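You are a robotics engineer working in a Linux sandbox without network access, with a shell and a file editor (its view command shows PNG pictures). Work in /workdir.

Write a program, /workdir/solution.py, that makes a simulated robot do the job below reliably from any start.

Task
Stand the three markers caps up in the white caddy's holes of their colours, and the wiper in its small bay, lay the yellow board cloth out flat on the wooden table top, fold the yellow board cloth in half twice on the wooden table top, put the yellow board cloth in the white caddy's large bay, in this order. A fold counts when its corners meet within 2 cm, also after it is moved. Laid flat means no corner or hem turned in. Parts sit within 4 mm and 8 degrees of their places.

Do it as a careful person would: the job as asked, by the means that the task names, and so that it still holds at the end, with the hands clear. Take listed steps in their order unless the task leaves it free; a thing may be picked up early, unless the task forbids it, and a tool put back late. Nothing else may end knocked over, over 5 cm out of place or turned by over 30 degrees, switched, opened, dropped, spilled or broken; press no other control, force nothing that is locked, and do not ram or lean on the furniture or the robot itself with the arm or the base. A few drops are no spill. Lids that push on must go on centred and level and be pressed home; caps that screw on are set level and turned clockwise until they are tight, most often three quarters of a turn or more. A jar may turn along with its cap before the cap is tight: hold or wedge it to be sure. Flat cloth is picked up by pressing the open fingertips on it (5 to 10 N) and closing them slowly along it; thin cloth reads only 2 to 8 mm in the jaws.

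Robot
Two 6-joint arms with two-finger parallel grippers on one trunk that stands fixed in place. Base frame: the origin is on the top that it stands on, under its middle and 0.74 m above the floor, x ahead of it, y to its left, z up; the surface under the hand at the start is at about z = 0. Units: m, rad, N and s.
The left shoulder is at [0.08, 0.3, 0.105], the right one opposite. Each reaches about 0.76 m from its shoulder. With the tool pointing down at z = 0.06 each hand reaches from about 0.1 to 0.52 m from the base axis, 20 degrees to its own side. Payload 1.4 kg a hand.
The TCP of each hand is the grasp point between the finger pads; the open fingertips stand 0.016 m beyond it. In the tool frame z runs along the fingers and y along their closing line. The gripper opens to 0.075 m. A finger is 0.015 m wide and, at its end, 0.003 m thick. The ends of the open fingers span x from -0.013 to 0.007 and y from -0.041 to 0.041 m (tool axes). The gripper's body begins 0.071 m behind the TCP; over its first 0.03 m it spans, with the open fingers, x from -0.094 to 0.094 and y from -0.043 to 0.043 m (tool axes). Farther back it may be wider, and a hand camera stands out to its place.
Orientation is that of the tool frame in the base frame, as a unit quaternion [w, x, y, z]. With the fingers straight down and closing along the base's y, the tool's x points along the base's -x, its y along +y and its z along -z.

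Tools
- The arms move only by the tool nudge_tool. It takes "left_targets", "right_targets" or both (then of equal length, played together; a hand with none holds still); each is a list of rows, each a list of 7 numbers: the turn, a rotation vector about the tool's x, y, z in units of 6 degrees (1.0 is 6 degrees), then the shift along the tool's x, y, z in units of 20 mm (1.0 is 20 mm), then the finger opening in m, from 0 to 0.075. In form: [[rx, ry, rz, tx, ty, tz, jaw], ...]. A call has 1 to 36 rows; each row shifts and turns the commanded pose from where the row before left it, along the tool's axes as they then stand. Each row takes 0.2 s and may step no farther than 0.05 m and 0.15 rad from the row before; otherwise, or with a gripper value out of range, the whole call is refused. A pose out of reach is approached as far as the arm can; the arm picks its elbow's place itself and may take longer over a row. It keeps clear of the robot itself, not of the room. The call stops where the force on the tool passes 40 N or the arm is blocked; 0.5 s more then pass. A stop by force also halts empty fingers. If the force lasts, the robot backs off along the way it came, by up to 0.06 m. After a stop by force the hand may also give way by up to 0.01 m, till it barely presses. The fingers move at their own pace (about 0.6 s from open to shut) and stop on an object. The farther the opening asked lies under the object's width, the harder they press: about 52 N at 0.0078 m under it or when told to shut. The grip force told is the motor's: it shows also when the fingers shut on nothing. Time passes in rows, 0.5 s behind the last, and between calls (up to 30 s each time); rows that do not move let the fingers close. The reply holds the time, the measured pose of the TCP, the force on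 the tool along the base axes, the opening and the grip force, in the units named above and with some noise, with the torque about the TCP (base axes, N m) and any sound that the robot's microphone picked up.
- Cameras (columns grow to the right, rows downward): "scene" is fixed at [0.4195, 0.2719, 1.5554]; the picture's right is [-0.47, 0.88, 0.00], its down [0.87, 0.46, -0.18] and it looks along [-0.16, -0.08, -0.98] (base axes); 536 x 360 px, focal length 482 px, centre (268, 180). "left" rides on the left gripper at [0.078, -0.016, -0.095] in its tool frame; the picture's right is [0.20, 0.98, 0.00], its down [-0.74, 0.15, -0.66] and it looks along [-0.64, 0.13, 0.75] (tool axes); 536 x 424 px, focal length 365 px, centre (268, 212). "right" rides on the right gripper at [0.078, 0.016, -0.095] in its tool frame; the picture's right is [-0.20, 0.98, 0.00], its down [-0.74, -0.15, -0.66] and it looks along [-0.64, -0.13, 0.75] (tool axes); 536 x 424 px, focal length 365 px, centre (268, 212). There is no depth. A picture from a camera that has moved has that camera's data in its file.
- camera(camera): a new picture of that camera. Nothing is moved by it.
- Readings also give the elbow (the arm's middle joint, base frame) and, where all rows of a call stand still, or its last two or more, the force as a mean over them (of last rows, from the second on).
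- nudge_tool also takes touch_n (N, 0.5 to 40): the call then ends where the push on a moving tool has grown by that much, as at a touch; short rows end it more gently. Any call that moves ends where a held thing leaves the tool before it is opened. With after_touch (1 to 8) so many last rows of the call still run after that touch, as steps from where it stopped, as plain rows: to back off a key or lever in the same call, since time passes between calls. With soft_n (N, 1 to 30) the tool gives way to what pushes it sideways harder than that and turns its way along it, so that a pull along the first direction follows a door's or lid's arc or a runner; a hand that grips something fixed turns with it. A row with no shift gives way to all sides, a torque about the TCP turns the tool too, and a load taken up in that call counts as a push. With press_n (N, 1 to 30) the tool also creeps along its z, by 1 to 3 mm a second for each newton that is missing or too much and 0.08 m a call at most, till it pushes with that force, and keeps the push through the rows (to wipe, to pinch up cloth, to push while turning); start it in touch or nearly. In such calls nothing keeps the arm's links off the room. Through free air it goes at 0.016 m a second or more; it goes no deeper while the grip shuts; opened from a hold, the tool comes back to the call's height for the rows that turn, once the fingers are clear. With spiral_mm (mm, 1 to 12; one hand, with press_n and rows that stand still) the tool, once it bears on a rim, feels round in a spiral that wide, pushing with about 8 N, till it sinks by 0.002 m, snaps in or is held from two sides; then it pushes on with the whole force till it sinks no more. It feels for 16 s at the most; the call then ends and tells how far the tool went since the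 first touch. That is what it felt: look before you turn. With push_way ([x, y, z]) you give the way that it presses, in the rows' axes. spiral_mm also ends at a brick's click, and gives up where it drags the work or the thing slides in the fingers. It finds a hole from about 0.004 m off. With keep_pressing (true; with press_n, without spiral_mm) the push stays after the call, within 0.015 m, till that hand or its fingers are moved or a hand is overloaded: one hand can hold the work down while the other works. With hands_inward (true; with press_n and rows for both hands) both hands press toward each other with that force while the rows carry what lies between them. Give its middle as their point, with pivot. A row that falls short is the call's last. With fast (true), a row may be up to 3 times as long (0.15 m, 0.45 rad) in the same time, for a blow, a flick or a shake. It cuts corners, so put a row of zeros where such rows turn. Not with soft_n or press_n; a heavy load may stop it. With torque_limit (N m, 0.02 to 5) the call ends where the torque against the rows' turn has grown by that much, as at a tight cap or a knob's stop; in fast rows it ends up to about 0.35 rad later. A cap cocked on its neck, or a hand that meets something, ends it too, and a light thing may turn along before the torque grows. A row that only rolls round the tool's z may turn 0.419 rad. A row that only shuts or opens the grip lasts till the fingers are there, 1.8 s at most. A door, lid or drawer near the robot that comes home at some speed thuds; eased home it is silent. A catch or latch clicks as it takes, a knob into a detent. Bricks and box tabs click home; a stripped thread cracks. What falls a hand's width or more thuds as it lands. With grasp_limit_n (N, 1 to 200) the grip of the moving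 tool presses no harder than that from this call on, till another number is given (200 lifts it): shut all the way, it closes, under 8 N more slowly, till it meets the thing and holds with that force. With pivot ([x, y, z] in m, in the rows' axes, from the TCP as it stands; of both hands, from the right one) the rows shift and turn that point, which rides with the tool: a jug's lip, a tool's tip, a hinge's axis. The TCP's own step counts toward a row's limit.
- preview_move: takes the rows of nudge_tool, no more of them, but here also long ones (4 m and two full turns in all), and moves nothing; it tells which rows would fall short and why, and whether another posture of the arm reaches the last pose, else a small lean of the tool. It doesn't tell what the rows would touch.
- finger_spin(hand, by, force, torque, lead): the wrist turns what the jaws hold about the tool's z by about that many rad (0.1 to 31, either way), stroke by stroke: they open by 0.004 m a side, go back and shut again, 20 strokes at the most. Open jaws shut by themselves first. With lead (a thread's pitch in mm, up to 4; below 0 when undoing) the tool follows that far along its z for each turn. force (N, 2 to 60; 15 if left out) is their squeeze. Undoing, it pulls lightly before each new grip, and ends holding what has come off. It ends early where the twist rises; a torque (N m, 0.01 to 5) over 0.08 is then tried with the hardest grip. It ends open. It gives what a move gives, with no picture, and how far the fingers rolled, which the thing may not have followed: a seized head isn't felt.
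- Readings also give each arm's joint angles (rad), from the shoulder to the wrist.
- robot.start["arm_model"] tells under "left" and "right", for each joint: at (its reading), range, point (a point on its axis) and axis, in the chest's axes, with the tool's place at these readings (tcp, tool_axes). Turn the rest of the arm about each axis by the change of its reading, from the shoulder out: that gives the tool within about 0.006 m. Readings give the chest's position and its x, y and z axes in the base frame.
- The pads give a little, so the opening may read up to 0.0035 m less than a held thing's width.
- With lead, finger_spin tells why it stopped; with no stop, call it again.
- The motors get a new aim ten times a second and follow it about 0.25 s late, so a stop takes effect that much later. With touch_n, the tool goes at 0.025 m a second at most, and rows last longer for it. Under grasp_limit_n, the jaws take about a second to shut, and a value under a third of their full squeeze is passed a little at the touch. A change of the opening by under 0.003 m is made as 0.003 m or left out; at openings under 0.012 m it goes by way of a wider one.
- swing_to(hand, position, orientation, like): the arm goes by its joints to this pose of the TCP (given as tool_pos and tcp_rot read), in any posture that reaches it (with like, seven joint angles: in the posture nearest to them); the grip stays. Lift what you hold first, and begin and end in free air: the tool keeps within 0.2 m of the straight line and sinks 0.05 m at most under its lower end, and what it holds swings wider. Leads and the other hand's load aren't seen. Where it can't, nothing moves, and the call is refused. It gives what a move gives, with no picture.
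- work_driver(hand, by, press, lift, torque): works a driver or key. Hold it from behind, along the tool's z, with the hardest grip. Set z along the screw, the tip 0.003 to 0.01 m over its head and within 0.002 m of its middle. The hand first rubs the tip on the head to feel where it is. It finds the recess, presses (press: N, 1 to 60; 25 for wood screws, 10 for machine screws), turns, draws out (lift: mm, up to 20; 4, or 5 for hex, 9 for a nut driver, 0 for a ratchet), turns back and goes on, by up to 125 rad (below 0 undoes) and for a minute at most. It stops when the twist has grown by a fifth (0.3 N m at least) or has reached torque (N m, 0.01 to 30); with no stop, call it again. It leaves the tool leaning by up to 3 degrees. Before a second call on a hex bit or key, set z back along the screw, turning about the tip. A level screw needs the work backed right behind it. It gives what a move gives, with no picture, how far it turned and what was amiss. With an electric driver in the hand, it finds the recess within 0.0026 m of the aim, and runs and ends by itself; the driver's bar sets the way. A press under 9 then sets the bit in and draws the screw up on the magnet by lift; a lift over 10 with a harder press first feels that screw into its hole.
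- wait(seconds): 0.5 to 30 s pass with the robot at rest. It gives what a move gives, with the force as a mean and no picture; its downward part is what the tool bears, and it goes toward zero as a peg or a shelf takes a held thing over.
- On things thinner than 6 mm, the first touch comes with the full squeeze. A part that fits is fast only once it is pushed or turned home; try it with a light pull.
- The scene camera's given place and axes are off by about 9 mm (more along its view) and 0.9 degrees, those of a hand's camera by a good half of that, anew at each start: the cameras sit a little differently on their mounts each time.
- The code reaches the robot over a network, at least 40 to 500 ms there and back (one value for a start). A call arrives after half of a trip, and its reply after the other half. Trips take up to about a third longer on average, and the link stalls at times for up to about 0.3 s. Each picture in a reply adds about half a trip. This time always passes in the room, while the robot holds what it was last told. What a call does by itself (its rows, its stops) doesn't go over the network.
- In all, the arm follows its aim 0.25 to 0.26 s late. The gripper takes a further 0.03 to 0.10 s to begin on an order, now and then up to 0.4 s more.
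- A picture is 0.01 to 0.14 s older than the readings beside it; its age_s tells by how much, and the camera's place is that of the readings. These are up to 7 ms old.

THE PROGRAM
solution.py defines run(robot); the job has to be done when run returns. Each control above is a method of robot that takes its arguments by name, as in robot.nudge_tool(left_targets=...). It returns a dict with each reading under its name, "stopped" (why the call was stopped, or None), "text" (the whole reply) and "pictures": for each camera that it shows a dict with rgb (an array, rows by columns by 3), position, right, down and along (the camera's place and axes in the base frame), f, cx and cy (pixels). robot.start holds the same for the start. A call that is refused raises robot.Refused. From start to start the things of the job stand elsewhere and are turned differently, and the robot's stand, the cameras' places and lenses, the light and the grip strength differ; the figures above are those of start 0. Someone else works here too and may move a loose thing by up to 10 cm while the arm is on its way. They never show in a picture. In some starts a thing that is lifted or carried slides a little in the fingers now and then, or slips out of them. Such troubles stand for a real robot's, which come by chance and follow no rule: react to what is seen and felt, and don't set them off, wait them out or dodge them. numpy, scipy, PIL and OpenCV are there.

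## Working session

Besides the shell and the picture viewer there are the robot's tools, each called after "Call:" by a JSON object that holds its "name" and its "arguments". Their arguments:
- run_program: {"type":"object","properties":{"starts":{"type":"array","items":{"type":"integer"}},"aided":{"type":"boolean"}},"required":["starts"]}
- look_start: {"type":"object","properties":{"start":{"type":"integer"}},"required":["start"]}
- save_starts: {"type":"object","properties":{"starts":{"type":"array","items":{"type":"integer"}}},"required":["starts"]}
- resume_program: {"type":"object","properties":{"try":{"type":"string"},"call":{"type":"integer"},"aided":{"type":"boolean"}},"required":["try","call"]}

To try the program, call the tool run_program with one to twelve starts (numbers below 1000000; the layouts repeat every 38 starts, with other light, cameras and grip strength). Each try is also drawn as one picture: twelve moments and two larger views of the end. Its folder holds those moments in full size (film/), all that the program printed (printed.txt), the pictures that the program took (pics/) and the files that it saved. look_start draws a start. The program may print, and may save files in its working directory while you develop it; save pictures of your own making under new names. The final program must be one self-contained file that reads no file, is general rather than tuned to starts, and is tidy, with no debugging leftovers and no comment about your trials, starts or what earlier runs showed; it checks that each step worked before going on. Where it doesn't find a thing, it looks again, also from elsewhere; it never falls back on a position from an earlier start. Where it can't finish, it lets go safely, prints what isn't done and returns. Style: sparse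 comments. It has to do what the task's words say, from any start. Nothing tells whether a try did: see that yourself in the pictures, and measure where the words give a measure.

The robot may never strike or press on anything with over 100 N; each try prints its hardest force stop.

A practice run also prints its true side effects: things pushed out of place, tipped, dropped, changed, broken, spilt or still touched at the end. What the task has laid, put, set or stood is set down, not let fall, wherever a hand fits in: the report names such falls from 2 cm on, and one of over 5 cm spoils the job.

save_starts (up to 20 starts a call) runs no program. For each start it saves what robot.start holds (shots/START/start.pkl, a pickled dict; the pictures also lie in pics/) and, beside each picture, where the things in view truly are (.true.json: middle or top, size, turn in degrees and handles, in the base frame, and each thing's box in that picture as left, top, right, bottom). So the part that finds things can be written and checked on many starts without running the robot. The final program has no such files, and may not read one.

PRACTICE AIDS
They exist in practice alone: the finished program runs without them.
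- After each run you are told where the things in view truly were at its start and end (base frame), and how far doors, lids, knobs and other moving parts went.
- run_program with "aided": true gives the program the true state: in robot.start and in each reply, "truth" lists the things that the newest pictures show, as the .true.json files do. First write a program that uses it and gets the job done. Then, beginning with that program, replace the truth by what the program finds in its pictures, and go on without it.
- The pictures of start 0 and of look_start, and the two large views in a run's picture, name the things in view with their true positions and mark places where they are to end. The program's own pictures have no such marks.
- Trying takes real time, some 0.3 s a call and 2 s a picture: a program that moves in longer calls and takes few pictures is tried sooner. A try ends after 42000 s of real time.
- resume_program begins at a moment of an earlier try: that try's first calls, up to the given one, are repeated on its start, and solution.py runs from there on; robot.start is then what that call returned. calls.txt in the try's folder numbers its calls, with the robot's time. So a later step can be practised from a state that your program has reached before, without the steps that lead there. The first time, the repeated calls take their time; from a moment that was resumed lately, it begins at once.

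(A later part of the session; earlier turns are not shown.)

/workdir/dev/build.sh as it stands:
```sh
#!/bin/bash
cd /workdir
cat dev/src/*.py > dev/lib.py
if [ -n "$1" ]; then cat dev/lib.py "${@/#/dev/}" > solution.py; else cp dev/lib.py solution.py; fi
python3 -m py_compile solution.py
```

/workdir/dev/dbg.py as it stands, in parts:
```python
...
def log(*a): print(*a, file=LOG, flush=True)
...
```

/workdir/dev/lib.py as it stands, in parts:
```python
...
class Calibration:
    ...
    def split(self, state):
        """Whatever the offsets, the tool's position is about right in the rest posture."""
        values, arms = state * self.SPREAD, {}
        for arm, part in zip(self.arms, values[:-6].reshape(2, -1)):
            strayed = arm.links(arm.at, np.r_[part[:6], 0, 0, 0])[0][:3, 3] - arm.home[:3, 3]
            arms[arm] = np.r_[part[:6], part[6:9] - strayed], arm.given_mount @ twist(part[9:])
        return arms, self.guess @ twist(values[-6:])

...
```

Call:
{"name": "run_program", "arguments": {"starts": [166,167,168,169,170,171,172,173,174,175,176,177], "aided": true}}

```text
start 166: the program ran to its end; ended at 1688 s after 809 calls; force stops 0; side effects: none; picture: runs/093_start166/film.png
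truly, at the start (base frame, m): red board marker middle [0.292, 0.251, 0.01], turned 91.0 degrees; green board marker middle [0.29, 0.312, 0.01], turned 91.0 degrees; blue board marker middle [0.398, 0.405, 0.01], turned 63.0 degrees; orange board wiper middle [0.39, 0.503, 0.015], turned -169.0 degrees; yellow board cloth middle [0.189, 0.436, 0.018], its own corners [[0.189, 0.353, 0.001], [0.083, 0.466, 0.002], [0.147, 0.486, 0.019], [0.291, 0.414, 0.001]], 29% lying open; wooden table top top [0.151, 0.035, 0.0], turned 90.0 degrees; white caddy's large bay top [0.36, 0.665, 0.005], turned 90.0 degrees; blue t-shirt middle [0.267, -0.162, 0.025], its own corners (two of the hem, then the upper outer ends) [[0.353, -0.161, 0.002], [0.269, -0.129, 0.014], [0.29, -0.261, 0.001], [0.283, -0.088, 0.001]], the middle of its top edge [0.201, -0.249, 0.003], 19% lying open; folded blue t-shirt middle [0.315, -0.532, 0.031], turned 91.0 degrees; folded blue t-shirt middle [0.307, -0.537, 0.01], turned 89.0 degrees; white caddy middle [0.303, 0.665, 0.025], turned 90.0 degrees
truly, at the end (base frame, m): red board marker middle [0.173, 0.602, 0.072], turned 4.0 degrees; green board marker middle [0.173, 0.662, 0.072], turned 4.0 degrees; blue board marker middle [0.172, 0.722, 0.072], turned 3.0 degrees; orange board wiper middle [0.231, 0.663, 0.02], turned -90.0 degrees; yellow board cloth middle [0.281, 0.123, 0.005], its own corners [[0.326, -0.064, 0.002], [0.466, 0.192, 0.005], [0.193, 0.297, 0.002], [0.189, 0.022, 0.003]], 78% lying open; wooden table top top [0.151, 0.035, 0.0], turned 90.0 degrees; white caddy's large bay top [0.36, 0.664, 0.005], turned 90.0 degrees; blue t-shirt middle [0.267, -0.161, 0.025], its own corners (two of the hem, then the upper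 outer ends) [[0.353, -0.161, 0.002], [0.269, -0.129, 0.014], [0.29, -0.261, 0.001], [0.282, -0.088, 0.001]], the middle of its top edge [0.201, -0.249, 0.003], 19% lying open; white caddy middle [0.304, 0.664, 0.025], turned 90.0 degrees; folded blue t-shirt middle [0.315, -0.532, 0.031], turned 91.0 degrees; folded blue t-shirt middle [0.307, -0.537, 0.01], turned 89.0 degrees
Stopped: time. Not done: spreading, folding and stowing the cloth.

start 167: the program ran to its end; ended at 2111 s after 1123 calls; force stops 0; side effects: none; picture: runs/093_start167/film.png
truly, at the start (base frame, m): red board marker middle [0.383, 0.383, 0.01], turned 93.0 degrees; green board marker middle [0.403, 0.268, 0.01], turned 54.0 degrees; blue board marker middle [0.397, 0.432, 0.01], turned 87.0 degrees; orange board wiper middle [0.351, 0.501, 0.015], turned 178.0 degrees; yellow board cloth middle [0.189, 0.436, 0.018], its own corners [[0.189, 0.353, 0.001], [0.083, 0.466, 0.002], [0.147, 0.486, 0.019], [0.291, 0.414, 0.001]], 29% lying open; wooden table top top [0.151, 0.035, 0.0], turned 90.0 degrees; white caddy's large bay top [0.36, 0.665, 0.005], turned 90.0 degrees; blue t-shirt middle [0.267, -0.162, 0.025], its own corners (two of the hem, then the upper outer ends) [[0.353, -0.161, 0.002], [0.269, -0.129, 0.014], [0.29, -0.261, 0.001], [0.283, -0.088, 0.001]], the middle of its top edge [0.201, -0.249, 0.003], 19% lying open; folded blue t-shirt middle [0.315, -0.532, 0.031], turned 91.0 degrees; folded blue t-shirt middle [0.307, -0.537, 0.01], turned 89.0 degrees; white caddy middle [0.303, 0.665, 0.025], turned 90.0 degrees
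truly, at the end (base frame, m): red board marker middle [0.173, 0.604, 0.072], turned 4.0 degrees; green board marker middle [0.173, 0.663, 0.072], turned 3.0 degrees; blue board marker middle [0.172, 0.723, 0.072], turned 3.0 degrees; orange board wiper middle [0.231, 0.665, 0.02], turned -90.0 degrees; yellow board cloth middle [0.275, 0.129, 0.005], its own corners [[0.372, 0.115, 0.001], [0.442, 0.216, 0.009], [0.2, 0.28, 0.026], [0.183, 0.031, 0.027]], 66% lying open; wooden table top top [0.151, 0.035, 0.0], turned 90.0 degrees; white caddy's large bay top [0.36, 0.665, 0.005], turned 90.0 degrees; blue t-shirt middle [0.267, -0.162, 0.025], its own corners (two of the hem, then the upper outer ends) [[0.353, -0.161, 0.002], [0.269, -0.129, 0.014], [0.29, -0.261, 0.001], [0.283, -0.088, 0.001]], the middle of its top edge [0.201, -0.249, 0.003], 19% lying open; white caddy middle [0.303, 0.664, 0.025], turned 90.0 degrees; folded blue t-shirt middle [0.315, -0.532, 0.031], turned 91.0 degrees; folded blue t-shirt middle [0.307, -0.537, 0.01], turned 89.0 degrees
Stopped: time. Not done: spreading, folding and stowing the cloth.

start 168: the program ran to its end; ended at 1767 s after 1165 calls; force stops 0; side effects: none; picture: runs/093_start168/film.png
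truly, at the start (base frame, m): red board marker middle [0.337, 0.257, 0.01], turned 81.0 degrees; green board marker middle [0.39, 0.321, 0.01], turned 103.0 degrees; blue board marker middle [0.396, 0.399, 0.01], turned 84.0 degrees; orange board wiper middle [0.314, 0.506, 0.015], turned 168.0 degrees; yellow board cloth middle [0.189, 0.436, 0.018], its own corners [[0.189, 0.353, 0.001], [0.083, 0.466, 0.002], [0.147, 0.486, 0.019], [0.291, 0.414, 0.001]], 29% lying open; wooden table top top [0.151, 0.035, 0.0], turned 90.0 degrees; white caddy's large bay top [0.36, 0.665, 0.005], turned 90.0 degrees; blue t-shirt middle [0.267, -0.162, 0.025], its own corners (two of the hem, then the upper outer ends) [[0.353, -0.161, 0.002], [0.269, -0.129, 0.014], [0.29, -0.261, 0.001], [0.283, -0.088, 0.001]], the middle of its top edge [0.201, -0.249, 0.003], 19% lying open; folded blue t-shirt middle [0.315, -0.532, 0.031], turned 91.0 degrees; folded blue t-shirt middle [0.307, -0.537, 0.01], turned 89.0 degrees; white caddy middle [0.303, 0.665, 0.025], turned 90.0 degrees
truly, at the end (base frame, m): red board marker middle [0.173, 0.607, 0.072], turned 3.0 degrees; green board marker middle [0.173, 0.667, 0.072], turned 3.0 degrees; blue board marker middle [0.173, 0.727, 0.072], turned 2.0 degrees; orange board wiper middle [0.232, 0.665, 0.02], turned -90.0 degrees; yellow board cloth middle [0.333, 0.116, 0.001], its own corners [[0.175, 0.254, 0.001], [0.468, 0.269, 0.001], [0.487, -0.023, 0.001], [0.192, -0.04, 0.004]], 100% lying open; wooden table top top [0.151, 0.035, 0.0], turned 90.0 degrees; white caddy's large bay top [0.361, 0.666, 0.005], turned 90.0 degrees; blue t-shirt middle [0.267, -0.162, 0.025], its own corners (two of the hem, then the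 upper outer ends) [[0.353, -0.161, 0.002], [0.269, -0.129, 0.014], [0.29, -0.261, 0.001], [0.283, -0.088, 0.001]], the middle of its top edge [0.201, -0.249, 0.003], 19% lying open; white caddy middle [0.304, 0.666, 0.025], turned 90.0 degrees; folded blue t-shirt middle [0.315, -0.532, 0.031], turned 91.0 degrees; folded blue t-shirt middle [0.307, -0.537, 0.01], turned 89.0 degrees
Stopped: time. Not done: spreading, folding and stowing the cloth.

start 169: the program ran to its end; ended at 1524 s after 935 calls; force stops 0; side effects: none; picture: runs/093_start169/film.png
truly, at the start (base frame, m): red board marker middle [0.368, 0.292, 0.01], turned 93.0 degrees; green board marker middle [0.416, 0.364, 0.01], turned 91.0 degrees; blue board marker middle [0.379, 0.43, 0.01], turned 102.0 degrees; orange board wiper middle [0.362, 0.52, 0.015], turned -167.0 degrees; yellow board cloth middle [0.189, 0.436, 0.018], its own corners [[0.189, 0.353, 0.001], [0.083, 0.466, 0.002], [0.147, 0.486, 0.019], [0.291, 0.414, 0.001]], 29% lying open; wooden table top top [0.151, 0.035, 0.0], turned 90.0 degrees; white caddy's large bay top [0.36, 0.665, 0.005], turned 90.0 degrees; blue t-shirt middle [0.267, -0.162, 0.025], its own corners (two of the hem, then the upper outer ends) [[0.353, -0.161, 0.002], [0.269, -0.129, 0.014], [0.29, -0.261, 0.001], [0.283, -0.088, 0.001]], the middle of its top edge [0.201, -0.249, 0.003], 19% lying open; folded blue t-shirt middle [0.315, -0.532, 0.031], turned 91.0 degrees; folded blue t-shirt middle [0.307, -0.537, 0.01], turned 89.0 degrees; white caddy middle [0.303, 0.665, 0.025], turned 90.0 degrees
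truly, at the end (base frame, m): green board marker middle [0.174, 0.665, 0.072], turned -1.0 degrees; blue board marker middle [0.173, 0.724, 0.072], turned -1.0 degrees; orange board wiper middle [0.229, 0.664, 0.02], turned -89.0 degrees; yellow board cloth middle [0.36, 0.667, 0.009], its own corners [[0.428, 0.593, 0.014], [0.427, 0.599, 0.006], [0.424, 0.595, 0.007], [0.431, 0.594, 0.01]], 25% lying open; wooden table top top [0.151, 0.035, 0.0], turned 90.0 degrees; white caddy's large bay top [0.361, 0.665, 0.005], turned 90.0 degrees; blue t-shirt middle [0.267, -0.162, 0.025], its own corners (two of the hem, then the upper outer ends) [[0.353, -0.161, 0.002], [0.269, -0.129, 0.014], [0.29, -0.261, 0.001], [0.283, -0.088, 0.001]], the middle of its top edge [0.201, -0.249, 0.003], 19% lying open; white caddy middle [0.304, 0.665, 0.025], turned 90.0 degrees; folded blue t-shirt middle [0.315, -0.532, 0.031], turned 91.0 degrees; folded blue t-shirt middle [0.307, -0.537, 0.01], turned 89.0 degrees
DONE 717 54 16
DONE 931 71 10

start 170: the program ran to its end; ended at 1757 s after 1129 calls; force stops 0; side effects: none; picture: runs/093_start170/film.png
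truly, at the start (base frame, m): red board marker middle [0.377, 0.376, 0.01], turned 96.0 degrees; green board marker middle [0.315, 0.269, 0.01], turned 54.0 degrees; blue board marker middle [0.4, 0.427, 0.01], turned 100.0 degrees; orange board wiper middle [0.424, 0.5, 0.015], turned -178.0 degrees; yellow board cloth middle [0.189, 0.436, 0.018], its own corners [[0.189, 0.353, 0.001], [0.083, 0.466, 0.002], [0.147, 0.486, 0.019], [0.291, 0.414, 0.001]], 29% lying open; wooden table top top [0.151, 0.035, 0.0], turned 90.0 degrees; white caddy's large bay top [0.36, 0.665, 0.005], turned 90.0 degrees; blue t-shirt middle [0.267, -0.162, 0.025], its own corners (two of the hem, then the upper outer ends) [[0.353, -0.161, 0.002], [0.269, -0.129, 0.014], [0.29, -0.261, 0.001], [0.283, -0.088, 0.001]], the middle of its top edge [0.201, -0.249, 0.003], 19% lying open; folded blue t-shirt middle [0.315, -0.532, 0.031], turned 91.0 degrees; folded blue t-shirt middle [0.307, -0.537, 0.01], turned 89.0 degrees; white caddy middle [0.303, 0.665, 0.025], turned 90.0 degrees
truly, at the end (base frame, m): red board marker middle [0.173, 0.605, 0.072], turned 4.0 degrees; green board marker middle [0.173, 0.666, 0.072], turned 4.0 degrees; blue board marker middle [0.172, 0.727, 0.072], turned 3.0 degrees; orange board wiper middle [0.231, 0.666, 0.02], turned -90.0 degrees; yellow board cloth middle [0.244, 0.117, 0.022], its own corners [[0.189, 0.152, 0.001], [0.349, 0.12, 0.001], [0.278, 0.041, 0.001], [0.187, 0.194, 0.004]], 20% lying open; wooden table top top [0.151, 0.035, 0.0], turned 90.0 degrees; white caddy's large bay top [0.36, 0.665, 0.005], turned 90.0 degrees; blue t-shirt middle [0.267, -0.162, 0.025], its own corners (two of the hem, then the upper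 outer ends) [[0.353, -0.161, 0.002], [0.269, -0.129, 0.014], [0.29, -0.261, 0.001], [0.283, -0.088, 0.001]], the middle of its top edge [0.201, -0.249, 0.003], 19% lying open; white caddy middle [0.304, 0.665, 0.025], turned 90.0 degrees; folded blue t-shirt middle [0.315, -0.532, 0.031], turned 91.0 degrees; folded blue t-shirt middle [0.307, -0.537, 0.01], turned 89.0 degrees
Stopped: time. Not done: spreading, folding and stowing the cloth.

start 171: the program ran to its end; ended at 1875 s after 1238 calls; force stops 0; side effects: none; picture: runs/093_start171/film.png
truly, at the start (base frame, m): red board marker middle [0.304, 0.266, 0.01], turned 106.0 degrees; green board marker middle [0.312, 0.339, 0.01], turned 107.0 degrees; blue board marker middle [0.394, 0.409, 0.01], turned 105.0 degrees; orange board wiper middle [0.357, 0.506, 0.015], turned 161.0 degrees; yellow board cloth middle [0.189, 0.436, 0.018], its own corners [[0.189, 0.353, 0.001], [0.083, 0.466, 0.002], [0.147, 0.486, 0.019], [0.291, 0.414, 0.001]], 29% lying open; wooden table top top [0.151, 0.035, 0.0], turned 90.0 degrees; white caddy's large bay top [0.36, 0.665, 0.005], turned 90.0 degrees; blue t-shirt middle [0.267, -0.162, 0.025], its own corners (two of the hem, then the upper outer ends) [[0.353, -0.161, 0.002], [0.269, -0.129, 0.014], [0.29, -0.261, 0.001], [0.283, -0.088, 0.001]], the middle of its top edge [0.201, -0.249, 0.003], 19% lying open; folded blue t-shirt middle [0.315, -0.532, 0.031], turned 91.0 degrees; folded blue t-shirt middle [0.307, -0.537, 0.01], turned 89.0 degrees; white caddy middle [0.303, 0.665, 0.025], turned 90.0 degrees
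truly, at the end (base frame, m): red board marker middle [0.173, 0.604, 0.072], turned 3.0 degrees; green board marker middle [0.173, 0.663, 0.072], turned -1.0 degrees; blue board marker middle [0.172, 0.724, 0.072], turned 4.0 degrees; orange board wiper middle [0.228, 0.664, 0.02], turned -90.0 degrees; yellow board cloth middle [0.337, 0.123, 0.002], its own corners [[0.481, 0.271, 0.006], [0.204, 0.255, 0.012], [0.201, -0.024, 0.005], [0.481, -0.021, 0.007]], 98% lying open; wooden table top top [0.151, 0.035, 0.0], turned 90.0 degrees; white caddy's large bay top [0.36, 0.665, 0.005], turned 90.0 degrees; blue t-shirt middle [0.267, -0.162, 0.025], its own corners (two of the hem, then the upper outer ends) [[0.353, -0.161, 0.002], [0.269, -0.129, 0.014], [0.29, -0.261, 0.001], [0.283, -0.088, 0.001]], the middle of its top edge [0.201, -0.249, 0.003], 19% lying open; white caddy middle [0.304, 0.665, 0.025], turned 90.0 degrees; folded blue t-shirt middle [0.315, -0.532, 0.031], turned 91.0 degrees; folded blue t-shirt middle [0.307, -0.537, 0.01], turned 89.0 degrees
Stopped: time. Not done: spreading, folding and stowing the cloth.

start 172: the program ran to its end; ended at 1822 s after 1165 calls; force stops 0; side effects: none; picture: runs/093_start172/film.png
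truly, at the start (base frame, m): red board marker middle [0.38, 0.385, 0.01], turned 86.0 degrees; green board marker middle [0.379, 0.256, 0.01], turned 103.0 degrees; blue board marker middle [0.41, 0.448, 0.01], turned 85.0 degrees; orange board wiper middle [0.359, 0.511, 0.015], turned -179.0 degrees; yellow board cloth middle [0.189, 0.436, 0.018], its own corners [[0.189, 0.353, 0.001], [0.083, 0.466, 0.002], [0.147, 0.486, 0.019], [0.291, 0.414, 0.001]], 29% lying open; wooden table top top [0.151, 0.035, 0.0], turned 90.0 degrees; white caddy's large bay top [0.36, 0.665, 0.005], turned 90.0 degrees; white caddy middle [0.303, 0.665, 0.025], turned 90.0 degrees; blue t-shirt middle [0.267, -0.162, 0.025], its own corners (two of the hem, then the upper outer ends) [[0.353, -0.161, 0.002], [0.269, -0.129, 0.014], [0.29, -0.261, 0.001], [0.283, -0.088, 0.001]], the middle of its top edge [0.201, -0.249, 0.003], 19% lying open; folded blue t-shirt middle [0.315, -0.532, 0.031], turned 91.0 degrees; folded blue t-shirt middle [0.307, -0.537, 0.01], turned 89.0 degrees
truly, at the end (base frame, m): red board marker middle [0.172, 0.606, 0.072], turned 3.0 degrees; green board marker middle [0.171, 0.667, 0.072], turned 3.0 degrees; blue board marker middle [0.173, 0.725, 0.072], turned 2.0 degrees; orange board wiper middle [0.23, 0.665, 0.02], turned -90.0 degrees; yellow board cloth middle [0.331, 0.121, 0.002], its own corners [[0.184, 0.27, 0.001], [0.185, -0.025, 0.005], [0.478, -0.024, 0.001], [0.468, 0.26, 0.002]], 99% lying open; wooden table top top [0.151, 0.035, 0.0], turned 90.0 degrees; white caddy's large bay top [0.36, 0.665, 0.005], turned 90.0 degrees; blue t-shirt middle [0.267, -0.162, 0.025], its own corners (two of the hem, then the upper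 outer ends) [[0.353, -0.161, 0.002], [0.269, -0.129, 0.014], [0.29, -0.261, 0.001], [0.283, -0.088, 0.001]], the middle of its top edge [0.201, -0.249, 0.003], 19% lying open; white caddy middle [0.304, 0.665, 0.025], turned 90.0 degrees; folded blue t-shirt middle [0.315, -0.532, 0.031], turned 91.0 degrees; folded blue t-shirt middle [0.307, -0.537, 0.01], turned 89.0 degrees
Stopped: time. Not done: spreading, folding and stowing the cloth.

start 173: the program ran to its end; ended at 1714 s after 1148 calls; force stops 1, the hardest at 40 N; side effects: none; picture: runs/093_start173/film.png
truly, at the start (base frame, m): red board marker middle [0.402, 0.384, 0.01], turned 89.0 degrees; green board marker middle [0.363, 0.246, 0.01], turned 86.0 degrees; blue board marker middle [0.304, 0.321, 0.01], turned 107.0 degrees; orange board wiper middle [0.367, 0.522, 0.015], turned 172.0 degrees; yellow board cloth middle [0.189, 0.436, 0.018], its own corners [[0.189, 0.353, 0.001], [0.083, 0.466, 0.002], [0.147, 0.486, 0.019], [0.291, 0.414, 0.001]], 29% lying open; wooden table top top [0.151, 0.035, 0.0], turned 90.0 degrees; white caddy's large bay top [0.36, 0.665, 0.005], turned 90.0 degrees; blue t-shirt middle [0.267, -0.162, 0.025], its own corners (two of the hem, then the upper outer ends) [[0.353, -0.161, 0.002], [0.269, -0.129, 0.014], [0.29, -0.261, 0.001], [0.283, -0.088, 0.001]], the middle of its top edge [0.201, -0.249, 0.003], 19% lying open; folded blue t-shirt middle [0.315, -0.532, 0.031], turned 91.0 degrees; folded blue t-shirt middle [0.307, -0.537, 0.01], turned 89.0 degrees; white caddy middle [0.303, 0.665, 0.025], turned 90.0 degrees
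truly, at the end (base frame, m): red board marker middle [0.174, 0.604, 0.072], turned 3.0 degrees; green board marker middle [0.174, 0.664, 0.072], turned 0.0 degrees; blue board marker middle [0.174, 0.724, 0.072], turned 4.0 degrees; orange board wiper middle [0.232, 0.664, 0.02], turned -90.0 degrees; yellow board cloth middle [0.241, 0.14, 0.011], its own corners [[0.189, 0.013, 0.005], [0.371, 0.205, 0.01], [0.219, 0.262, 0.021], [0.208, 0.018, 0.008]], 38% lying open; wooden table top top [0.151, 0.035, 0.0], turned 90.0 degrees; white caddy's large bay top [0.361, 0.665, 0.005], turned 90.0 degrees; blue t-shirt middle [0.267, -0.162, 0.025], its own corners (two of the hem, then the upper outer ends) [[0.353, -0.161, 0.002], [0.269, -0.129, 0.014], [0.29, -0.261, 0.001], [0.283, -0.088, 0.001]], the middle of its top edge [0.201, -0.249, 0.003], 19% lying open; white caddy middle [0.305, 0.665, 0.025], turned 90.0 degrees; folded blue t-shirt middle [0.315, -0.532, 0.031], turned 91.0 degrees; folded blue t-shirt middle [0.307, -0.537, 0.01], turned 89.0 degrees
DONE 908 60 16
Stopped: time. Not done: spreading, folding and stowing the cloth.

start 174: the program ran to its end; ended at 1777 s after 1069 calls; force stops 0; side effects: none; picture: runs/093_start174/film.png
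truly, at the start (base frame, m): red board marker middle [0.36, 0.376, 0.01], turned 94.0 degrees; green board marker middle [0.258, 0.295, 0.01], turned 130.0 degrees; blue board marker middle [0.389, 0.441, 0.01], turned 76.0 degrees; orange board wiper middle [0.349, 0.519, 0.015], turned 174.0 degrees; yellow board cloth middle [0.189, 0.436, 0.018], its own corners [[0.189, 0.353, 0.001], [0.083, 0.466, 0.002], [0.147, 0.486, 0.019], [0.291, 0.414, 0.001]], 29% lying open; wooden table top top [0.151, 0.035, 0.0], turned 90.0 degrees; white caddy's large bay top [0.36, 0.665, 0.005], turned 90.0 degrees; blue t-shirt middle [0.267, -0.162, 0.025], its own corners (two of the hem, then the upper outer ends) [[0.353, -0.161, 0.002], [0.269, -0.129, 0.014], [0.29, -0.261, 0.001], [0.283, -0.088, 0.001]], the middle of its top edge [0.201, -0.249, 0.003], 19% lying open; folded blue t-shirt middle [0.315, -0.532, 0.031], turned 91.0 degrees; folded blue t-shirt middle [0.307, -0.537, 0.01], turned 89.0 degrees; white caddy middle [0.303, 0.665, 0.025], turned 90.0 degrees
truly, at the end (base frame, m): red board marker middle [0.172, 0.603, 0.072], turned -1.0 degrees; green board marker middle [0.172, 0.663, 0.072], turned -1.0 degrees; blue board marker middle [0.173, 0.723, 0.072], turned -1.0 degrees; orange board wiper middle [0.231, 0.666, 0.02], turned -90.0 degrees; yellow board cloth middle [0.305, 0.137, 0.003], its own corners [[0.18, 0.018, 0.004], [0.185, 0.291, 0.001], [0.475, 0.257, 0.001], [0.416, -0.032, 0.002]], 92% lying open; wooden table top top [0.151, 0.035, 0.0], turned 90.0 degrees; white caddy's large bay top [0.36, 0.665, 0.005], turned 90.0 degrees; blue t-shirt middle [0.267, -0.162, 0.025], its own corners (two of the hem, then the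 upper outer ends) [[0.353, -0.161, 0.002], [0.269, -0.129, 0.014], [0.29, -0.261, 0.001], [0.283, -0.088, 0.001]], the middle of its top edge [0.201, -0.249, 0.003], 19% lying open; white caddy middle [0.304, 0.665, 0.025], turned 90.0 degrees; folded blue t-shirt middle [0.315, -0.532, 0.031], turned 91.0 degrees; folded blue t-shirt middle [0.307, -0.537, 0.01], turned 89.0 degrees
Stopped: time. Not done: spreading, folding and stowing the cloth.

start 175: the program ran to its end; ended at 1889 s after 1103 calls; force stops 0; side effects: none; picture: runs/093_start175/film.png
truly, at the start (base frame, m): red board marker middle [0.379, 0.379, 0.01], turned 90.0 degrees; green board marker middle [0.273, 0.309, 0.01], turned 90.0 degrees; blue board marker middle [0.405, 0.439, 0.01], turned 97.0 degrees; orange board wiper middle [0.407, 0.508, 0.015], turned -179.0 degrees; yellow board cloth middle [0.189, 0.436, 0.018], its own corners [[0.189, 0.353, 0.001], [0.083, 0.466, 0.002], [0.147, 0.486, 0.019], [0.291, 0.414, 0.001]], 29% lying open; wooden table top top [0.151, 0.035, 0.0], turned 90.0 degrees; white caddy's large bay top [0.36, 0.665, 0.005], turned 90.0 degrees; blue t-shirt middle [0.267, -0.162, 0.025], its own corners (two of the hem, then the upper outer ends) [[0.353, -0.161, 0.002], [0.269, -0.129, 0.014], [0.29, -0.261, 0.001], [0.283, -0.088, 0.001]], the middle of its top edge [0.201, -0.249, 0.003], 19% lying open; folded blue t-shirt middle [0.315, -0.532, 0.031], turned 91.0 degrees; folded blue t-shirt middle [0.307, -0.537, 0.01], turned 89.0 degrees; white caddy middle [0.303, 0.665, 0.025], turned 90.0 degrees
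truly, at the end (base frame, m): red board marker middle [0.173, 0.605, 0.072], turned -1.0 degrees; green board marker middle [0.173, 0.666, 0.072], turned 0.0 degrees; blue board marker middle [0.173, 0.726, 0.072], turned -1.0 degrees; orange board wiper middle [0.23, 0.666, 0.02], turned -89.0 degrees; yellow board cloth middle [0.343, 0.116, 0.002], its own corners [[0.495, 0.261, 0.001], [0.212, 0.253, 0.007], [0.19, -0.021, 0.01], [0.481, -0.034, 0.001]], 98% lying open; wooden table top top [0.151, 0.035, 0.0], turned 90.0 degrees; white caddy's large bay top [0.36, 0.665, 0.005], turned 90.0 degrees; blue t-shirt middle [0.267, -0.162, 0.025], its own corners (two of the hem, then the upper outer ends) [[0.353, -0.161, 0.002], [0.269, -0.129, 0.014], [0.29, -0.261, 0.001], [0.283, -0.088, 0.001]], the middle of its top edge [0.201, -0.249, 0.003], 19% lying open; white caddy middle [0.304, 0.665, 0.025], turned 90.0 degrees; folded blue t-shirt middle [0.315, -0.532, 0.031], turned 91.0 degrees; folded blue t-shirt middle [0.307, -0.537, 0.01], turned 89.0 degrees
DONE 808 62 11
Stopped: time. Not done: spreading, folding and stowing the cloth.

start 176: the program ran to its end; ended at 2066 s after 1145 calls; force stops 0; side effects: none; picture: runs/093_start176/film.png
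truly, at the start (base frame, m): red board marker middle [0.326, 0.249, 0.01], turned 92.0 degrees; green board marker middle [0.412, 0.3, 0.01], turned 91.0 degrees; blue board marker middle [0.399, 0.405, 0.01], turned 109.0 degrees; orange board wiper middle [0.391, 0.494, 0.015], turned 174.0 degrees; yellow board cloth middle [0.189, 0.436, 0.018], its own corners [[0.189, 0.353, 0.001], [0.083, 0.466, 0.002], [0.147, 0.486, 0.019], [0.291, 0.414, 0.001]], 29% lying open; wooden table top top [0.151, 0.035, 0.0], turned 90.0 degrees; white caddy's large bay top [0.36, 0.665, 0.005], turned 90.0 degrees; blue t-shirt middle [0.267, -0.162, 0.025], its own corners (two of the hem, then the upper outer ends) [[0.353, -0.161, 0.002], [0.269, -0.129, 0.014], [0.29, -0.261, 0.001], [0.283, -0.088, 0.001]], the middle of its top edge [0.201, -0.249, 0.003], 19% lying open; folded blue t-shirt middle [0.315, -0.532, 0.031], turned 91.0 degrees; folded blue t-shirt middle [0.307, -0.537, 0.01], turned 89.0 degrees; white caddy middle [0.303, 0.665, 0.025], turned 90.0 degrees
truly, at the end (base frame, m): red board marker middle [0.171, 0.606, 0.072], turned 4.0 degrees; green board marker middle [0.171, 0.667, 0.072], turned 3.0 degrees; blue board marker middle [0.172, 0.726, 0.072], turned 4.0 degrees; orange board wiper middle [0.231, 0.667, 0.02], turned -90.0 degrees; yellow board cloth middle [0.289, 0.141, 0.003], its own corners [[0.412, 0.117, 0.001], [0.132, 0.04, 0.001], [0.154, 0.279, 0.001], [0.443, 0.261, 0.012]], 80% lying open; wooden table top top [0.151, 0.035, 0.0], turned 90.0 degrees; white caddy's large bay top [0.36, 0.665, 0.005], turned 90.0 degrees; blue t-shirt middle [0.267, -0.162, 0.025], its own corners (two of the hem, then the upper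 outer ends) [[0.353, -0.161, 0.002], [0.269, -0.129, 0.014], [0.29, -0.261, 0.001], [0.283, -0.088, 0.001]], the middle of its top edge [0.201, -0.249, 0.003], 19% lying open; white caddy middle [0.303, 0.665, 0.025], turned 90.0 degrees; folded blue t-shirt middle [0.315, -0.532, 0.031], turned 91.0 degrees; folded blue t-shirt middle [0.307, -0.537, 0.01], turned 89.0 degrees
Stopped: time. Not done: spreading, folding and stowing the cloth.

start 177: the program ran to its end; ended at 1927 s after 1272 calls; force stops 0; side effects: none; picture: runs/093_start177/film.png
truly, at the start (base frame, m): red board marker middle [0.386, 0.388, 0.01], turned 93.0 degrees; green board marker middle [0.389, 0.216, 0.01], turned 81.0 degrees; blue board marker middle [0.266, 0.306, 0.01], turned 120.0 degrees; orange board wiper middle [0.362, 0.518, 0.015], turned -174.0 degrees; yellow board cloth middle [0.189, 0.436, 0.018], its own corners [[0.189, 0.353, 0.001], [0.083, 0.466, 0.002], [0.147, 0.486, 0.019], [0.291, 0.414, 0.001]], 29% lying open; wooden table top top [0.151, 0.035, 0.0], turned 90.0 degrees; white caddy's large bay top [0.36, 0.665, 0.005], turned 90.0 degrees; blue t-shirt middle [0.267, -0.162, 0.025], its own corners (two of the hem, then the upper outer ends) [[0.353, -0.161, 0.002], [0.269, -0.129, 0.014], [0.29, -0.261, 0.001], [0.283, -0.088, 0.001]], the middle of its top edge [0.201, -0.249, 0.003], 19% lying open; folded blue t-shirt middle [0.315, -0.532, 0.031], turned 91.0 degrees; folded blue t-shirt middle [0.307, -0.537, 0.01], turned 89.0 degrees; white caddy middle [0.303, 0.665, 0.025], turned 90.0 degrees
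truly, at the end (base frame, m): red board marker middle [0.173, 0.605, 0.072], turned -1.0 degrees; green board marker middle [0.173, 0.666, 0.072], turned 3.0 degrees; blue board marker middle [0.172, 0.725, 0.072], turned -1.0 degrees; orange board wiper middle [0.232, 0.664, 0.02], turned -90.0 degrees; yellow board cloth middle [0.336, 0.128, 0.002], its own corners [[0.186, -0.009, 0.007], [0.475, -0.014, 0.013], [0.484, 0.274, 0.008], [0.206, 0.261, 0.008]], 98% lying open; wooden table top top [0.151, 0.035, 0.0], turned 90.0 degrees; white caddy's large bay top [0.361, 0.665, 0.005], turned 90.0 degrees; blue t-shirt middle [0.267, -0.162, 0.025], its own corners (two of the hem, then the upper outer ends) [[0.353, -0.161, 0.002], [0.269, -0.129, 0.014], [0.29, -0.261, 0.001], [0.283, -0.088, 0.001]], the middle of its top edge [0.201, -0.249, 0.003], 19% lying open; white caddy middle [0.304, 0.665, 0.025], turned 90.0 degrees; folded blue t-shirt middle [0.315, -0.532, 0.031], turned 91.0 degrees; folded blue t-shirt middle [0.307, -0.537, 0.01], turned 89.0 degrees
Stopped: time. Not done: spreading, folding and stowing the cloth.
```

```bash
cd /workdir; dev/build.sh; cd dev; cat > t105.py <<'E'
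import re,sys,glob,numpy as np
from collections import Counter,defaultdict
why=defaultdict(Counter); tot=defaultdict(Counter)
for f in sorted(sum((glob.glob(f'/workdir/runs/{b}_start*/log.txt') for b in sys.argv[1:]),[])):
    s=''; v=''; kind=''
    for l in open(f):
        if l.startswith('VARIANT'): v=l.split()[1]
        if l.startswith('=='):
            kind=l.split()[1]; a={'unfurl':'U','lay':'L','smooth':'s','fold_once':'F','fold_again':'G','set_down':'!','stow':'W','slide':'>','flatten':'f'}.get(kind,''); s+=a; tot[v][a]+=1
        if l.startswith('  !!'): why[v][kind+':'+re.sub(r'\[.*','',l[5:].strip())]+=1
        if l.startswith('  quad'): s+=' %d'%round(float(l.split()[1])*100)
        if l.startswith('DONE'): s+='[DONE]'
        if l.startswith('SCOOP') and kind in('spread','fold_once'):
            d=eval(l[6:])
            if d['kind']!='unfurl' and d['gap']<10:
                k=d['arm']+('f' if d['io']<0 else 'n'); tot[v][k]+=1; tot[v][k+'miss']+=not d['held']; tot[v][k+'thin']+=d['held'] and d['w']<1.15
    print(f[14:26],v,s)
for v in why:
    print(v,dict(sorted(tot[v].items())))
    for k,n in why[v].most_common(12): print('    ',n,k)
E
python3 t105.py 093; python3 t105.py 087 | tail -16
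```

```text
093_start166 inset=12  29UL 61UL! 42UL 89L 97s 97L 98F 49G 25f 25UL 55L 54UL 61UL 78L 98F 50UL 47UL!
093_start167 inset=12  30UL 72L! 38UL 85! 86! 87L 98! 97s 98L 97s 99L 99s 98L 98s 99L! 62UL 95s 97L 96s 97F 48UL 88L 97s 98! 97s 97! 96s 98! 96s 99! 98s 98L! 29UL 83L 95! 93UL!
093_start168 inset=12  31UL 67! 67L 79L 98F 50G 26f 26UL 68UL 84L 98F 50UL 86! 87L 93s 97F 49UL 88! 90L 98s 99! 97s 100L 98s 99L 97s 98L 98F 50G 26W 27> 26> 26> 26UL 92s 99L 99s!
093_start169 inset=24  30UL 81L! 26UL 80! 79! 80! 81UL 97L 98F 49G 25W 27UL 71L 86L 98F 48G 25W 28[DONE] 28U! 31UL 86L 99F 49G 25W 27[DONE]
093_start170 inset=24  30UL 72L 78L 85L 97s 99F 49UL 83L 99s 99L! 29U! 37UL 81L 99s 98L 99s 99L 97s 98! 97s 97L 98s 98F! 98L 99s 99L 98F! 100s 99F 49UL 79L! 21UL 45U! 19U!!
093_start171 inset=12  30UL 66! 67L 96! 95UL 71L 85! 89L 90L 100s 99L 98F! 98s 100F! 99L 101F 45UL 97L 98s 100! 100s 100! 99s 100L 99F 50UL 90L 98F 49G 25f 25U! 44UL 96s 99! 98s 100F! 99! 99s 100F! 98L!
093_start172 inset=12  31UL 68UL 76! 78L 99s 100! 98s 100L 99s 99L! 50U! 17UL 84L 97s 98UL 44UL 82L 97L 98F! 99s 99L 99L 100s 100F! 99L 100UL 60UL 47UL 90L 98s 99L 98F 50UL 85L 98s 99!!
093_start173 inset=24  30UL 79L 98F 48G 25f 24W 27UL! 66UL 80L 90! 89L 98s 97! 95! 98s 98! 94! 98s 98! 81UL 85L 97F 49G 26W 28> 27[DONE] 28UL 95L 97F 48G 25f 25UL!
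093_start174 inset=24  31UL 84L 97s 99F! 98s 99L 98F 48G 24UL 71UL 77L 98F 44UL! 28UL 88! 89! 88! 89UL 89! 88L 92! 92L 96s 97F 48G 24W 29> 26> 26> 25UL!
093_start175 inset=12  29UL 50UL 84! 87L 96s 98L 98s 97F 48UL 55UL 57UL 89L 95s 96L 97F 49G 25f 25W 28> 27> 27[DONE] 26UL 86L 98s 98! 98s 99! 98s 98L 99s 99L 96s 97L!
093_start176 inset=24  30UL 81L! 38UL 83L 98F 48UL 84! 88! 91! 93UL 74! 81! 81! 82UL 78L 98F 49G 24f 24W 26U! 30UL 59UL 78! 77L 97F 49G 24f 25UL!
093_start177 inset=24  29UL! 47U! 16UL! 26U! 42UL 37UL 76L 98s 97L 98s 98L 97s 97! 98s 98L 99s 99! 97s 99F! 98s 98F! 98s 99F! 98L 96s 98F 50UL 83L 95s 97! 96s 98! 97s 98! 98s 97! 98s 98! 98s 99L 98s 97L 97s 99L!
inset=12 {'': 186, '!': 44, '>': 5, 'F': 19, 'G': 5, 'L': 93, 'U': 42, 'W': 2, 'f': 4, 'lf': 90, 'lfmiss': 25, 'lfthin': 17, 'ln': 24, 'lnmiss': 3, 'lnthin': 3, 'rf': 104, 'rfmiss': 51, 'rfthin': 11, 'rn': 25, 'rnmiss': 4, 'rnthin': 1, 's': 43}
     25 spread:spread the fingers closed on nothing
     5 fold_once:fold_once the fingers closed on nothing
     4 lay:put_away time
     3 lay:carry the cloth slipped out
     2 lay:lay the cloth is held too weakly to hang beyond the table
     1 smooth:put_away time
     1 fold_once:hover the cloth has moved
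     1 unfurl:hover an arm was stopped on its way: the arm fell short
     1 unfurl:catch the right hand cannot reach 
     1 set_down:put_away time
     1 pick_marker:pick_marker a thing has moved
inset=24 {'': 172, '!': 55, '>': 4, 'F': 21, 'G': 10, 'L': 76, 'U': 43, 'W': 7, 'f': 4, 'lf': 71, 'lfmiss': 16, 'lfthin': 7, 'ln': 27, 'lnmiss': 3, 'lnthin': 1, 'rf': 91, 'rfmiss': 55, 'rfthin': 6, 'rn': 27, 'rnmiss': 3, 'rnthin': 2, 's': 32}
     25 spread:spread the fingers closed on nothing
     8 lay:carry the cloth slipped out
     6 fold_once:fold_once the fingers closed on nothing
     4 spread:hover the cloth has moved
     4 lay:put_away time
     3 unfurl:catch the hanging corner was not caught
     2 unfurl:hover an arm was stopped on its way: the arm fell short
     1 unfurl:carry the cloth slipped out
     1 set_down:put_away time
     1 unfurl:unfurl the fingers closed on nothing
     1 set_down:put_away time
     1 set_down:search the cloth was not found
     1 spread:hover an arm was stopped on its way: the arm fell short
stow='corner',depth=21 {'': 211, '!': 43, '>': 5, 'F': 20, 'G': 16, 'L': 115, 'U': 67, 'W': 12, 'f': 7, 'lf': 72, 'lfmiss': 20, 'lfthin': 10, 'ln': 35, 'lnmiss': 3, 'lnthin': 2, 'rf': 83, 'rfmiss': 32, 'rfthin': 9, 'rn': 34, 'rnmiss': 1, 'rnthin': 7, 's': 44}
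     11 lay:carry the cloth slipped out
     11 unfurl:hover an arm was stopped on its way: the arm fell short
     5 spread:hover the cloth has moved
     4 seat_wiper:seat_wiper the wiper did not go in
     2 spread:spread the fingers closed on nothing
     2 unfurl:carry the cloth slipped out
     2 set_down:put_away time
     2 lay:carry the left hand cannot reach 
     2 lay:put_away time
     1 fold_once:fold_once the fingers closed on nothing
     1 unfurl:hover the cloth has moved
     1 stow:shovel the cloth has moved
```

```bash
cd /workdir; ls; ls dev | tail -80; wc -l dev/src/* solution.py; ls -d tries/* 2>/dev/null | tail -5
```

```text
__pycache__
dev
log.txt
pics
runs
shots
solution.py
start0
view
t21.py
t22.py
t3.py
t30.py
t31.py
t32.py
t33.py
t34.py
t35.py
t4.py
t40.py
t41.py
t42.py
t43.py
t44.py
t45.py
t46.py
t47.py
t48.py
t49.py
t5.py
t50.py
t51.py
t52.py
t53.py
t54.py
t55.py
t56.py
t57.py
t58.py
t59.py
t6.py
t60.py
t61.py
t62.py
t63.py
t64.py
t65.py
t66.py
t67.py
t68.py
t69.py
t7.py
t70.py
t71.py
t72.py
t73.py
t74.py
t75.py
t76.py
t77.py
t78.py
t79.py
t8.py
t80.py
t81.py
t82.py
t83.py
t84.py
t85.py
t86.py
t87.py
t88.py
t89.py
t9.py
t90.py
t91.py
t92.py
t93.py
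t94.py
t95.py
t96.py
t97.py
t98.py
t99.py
tops.py
trials.pkl
unused.py
var_pinch.py
var_stow.py
   232 dev/src/a_base.py
   172 dev/src/b_motion.py
   231 dev/src/c_vision.py
   233 dev/src/d_things.py
    67 dev/src/e_calibration.py
   106 dev/src/f_bench.py
   259 dev/src/g_parts.py
   145 dev/src/h_outline.py
   439 dev/src/i_hands.py
   290 dev/src/j_cloth.py
    19 dev/src/k_main.py
  2193 solution.py
  4386 total
```

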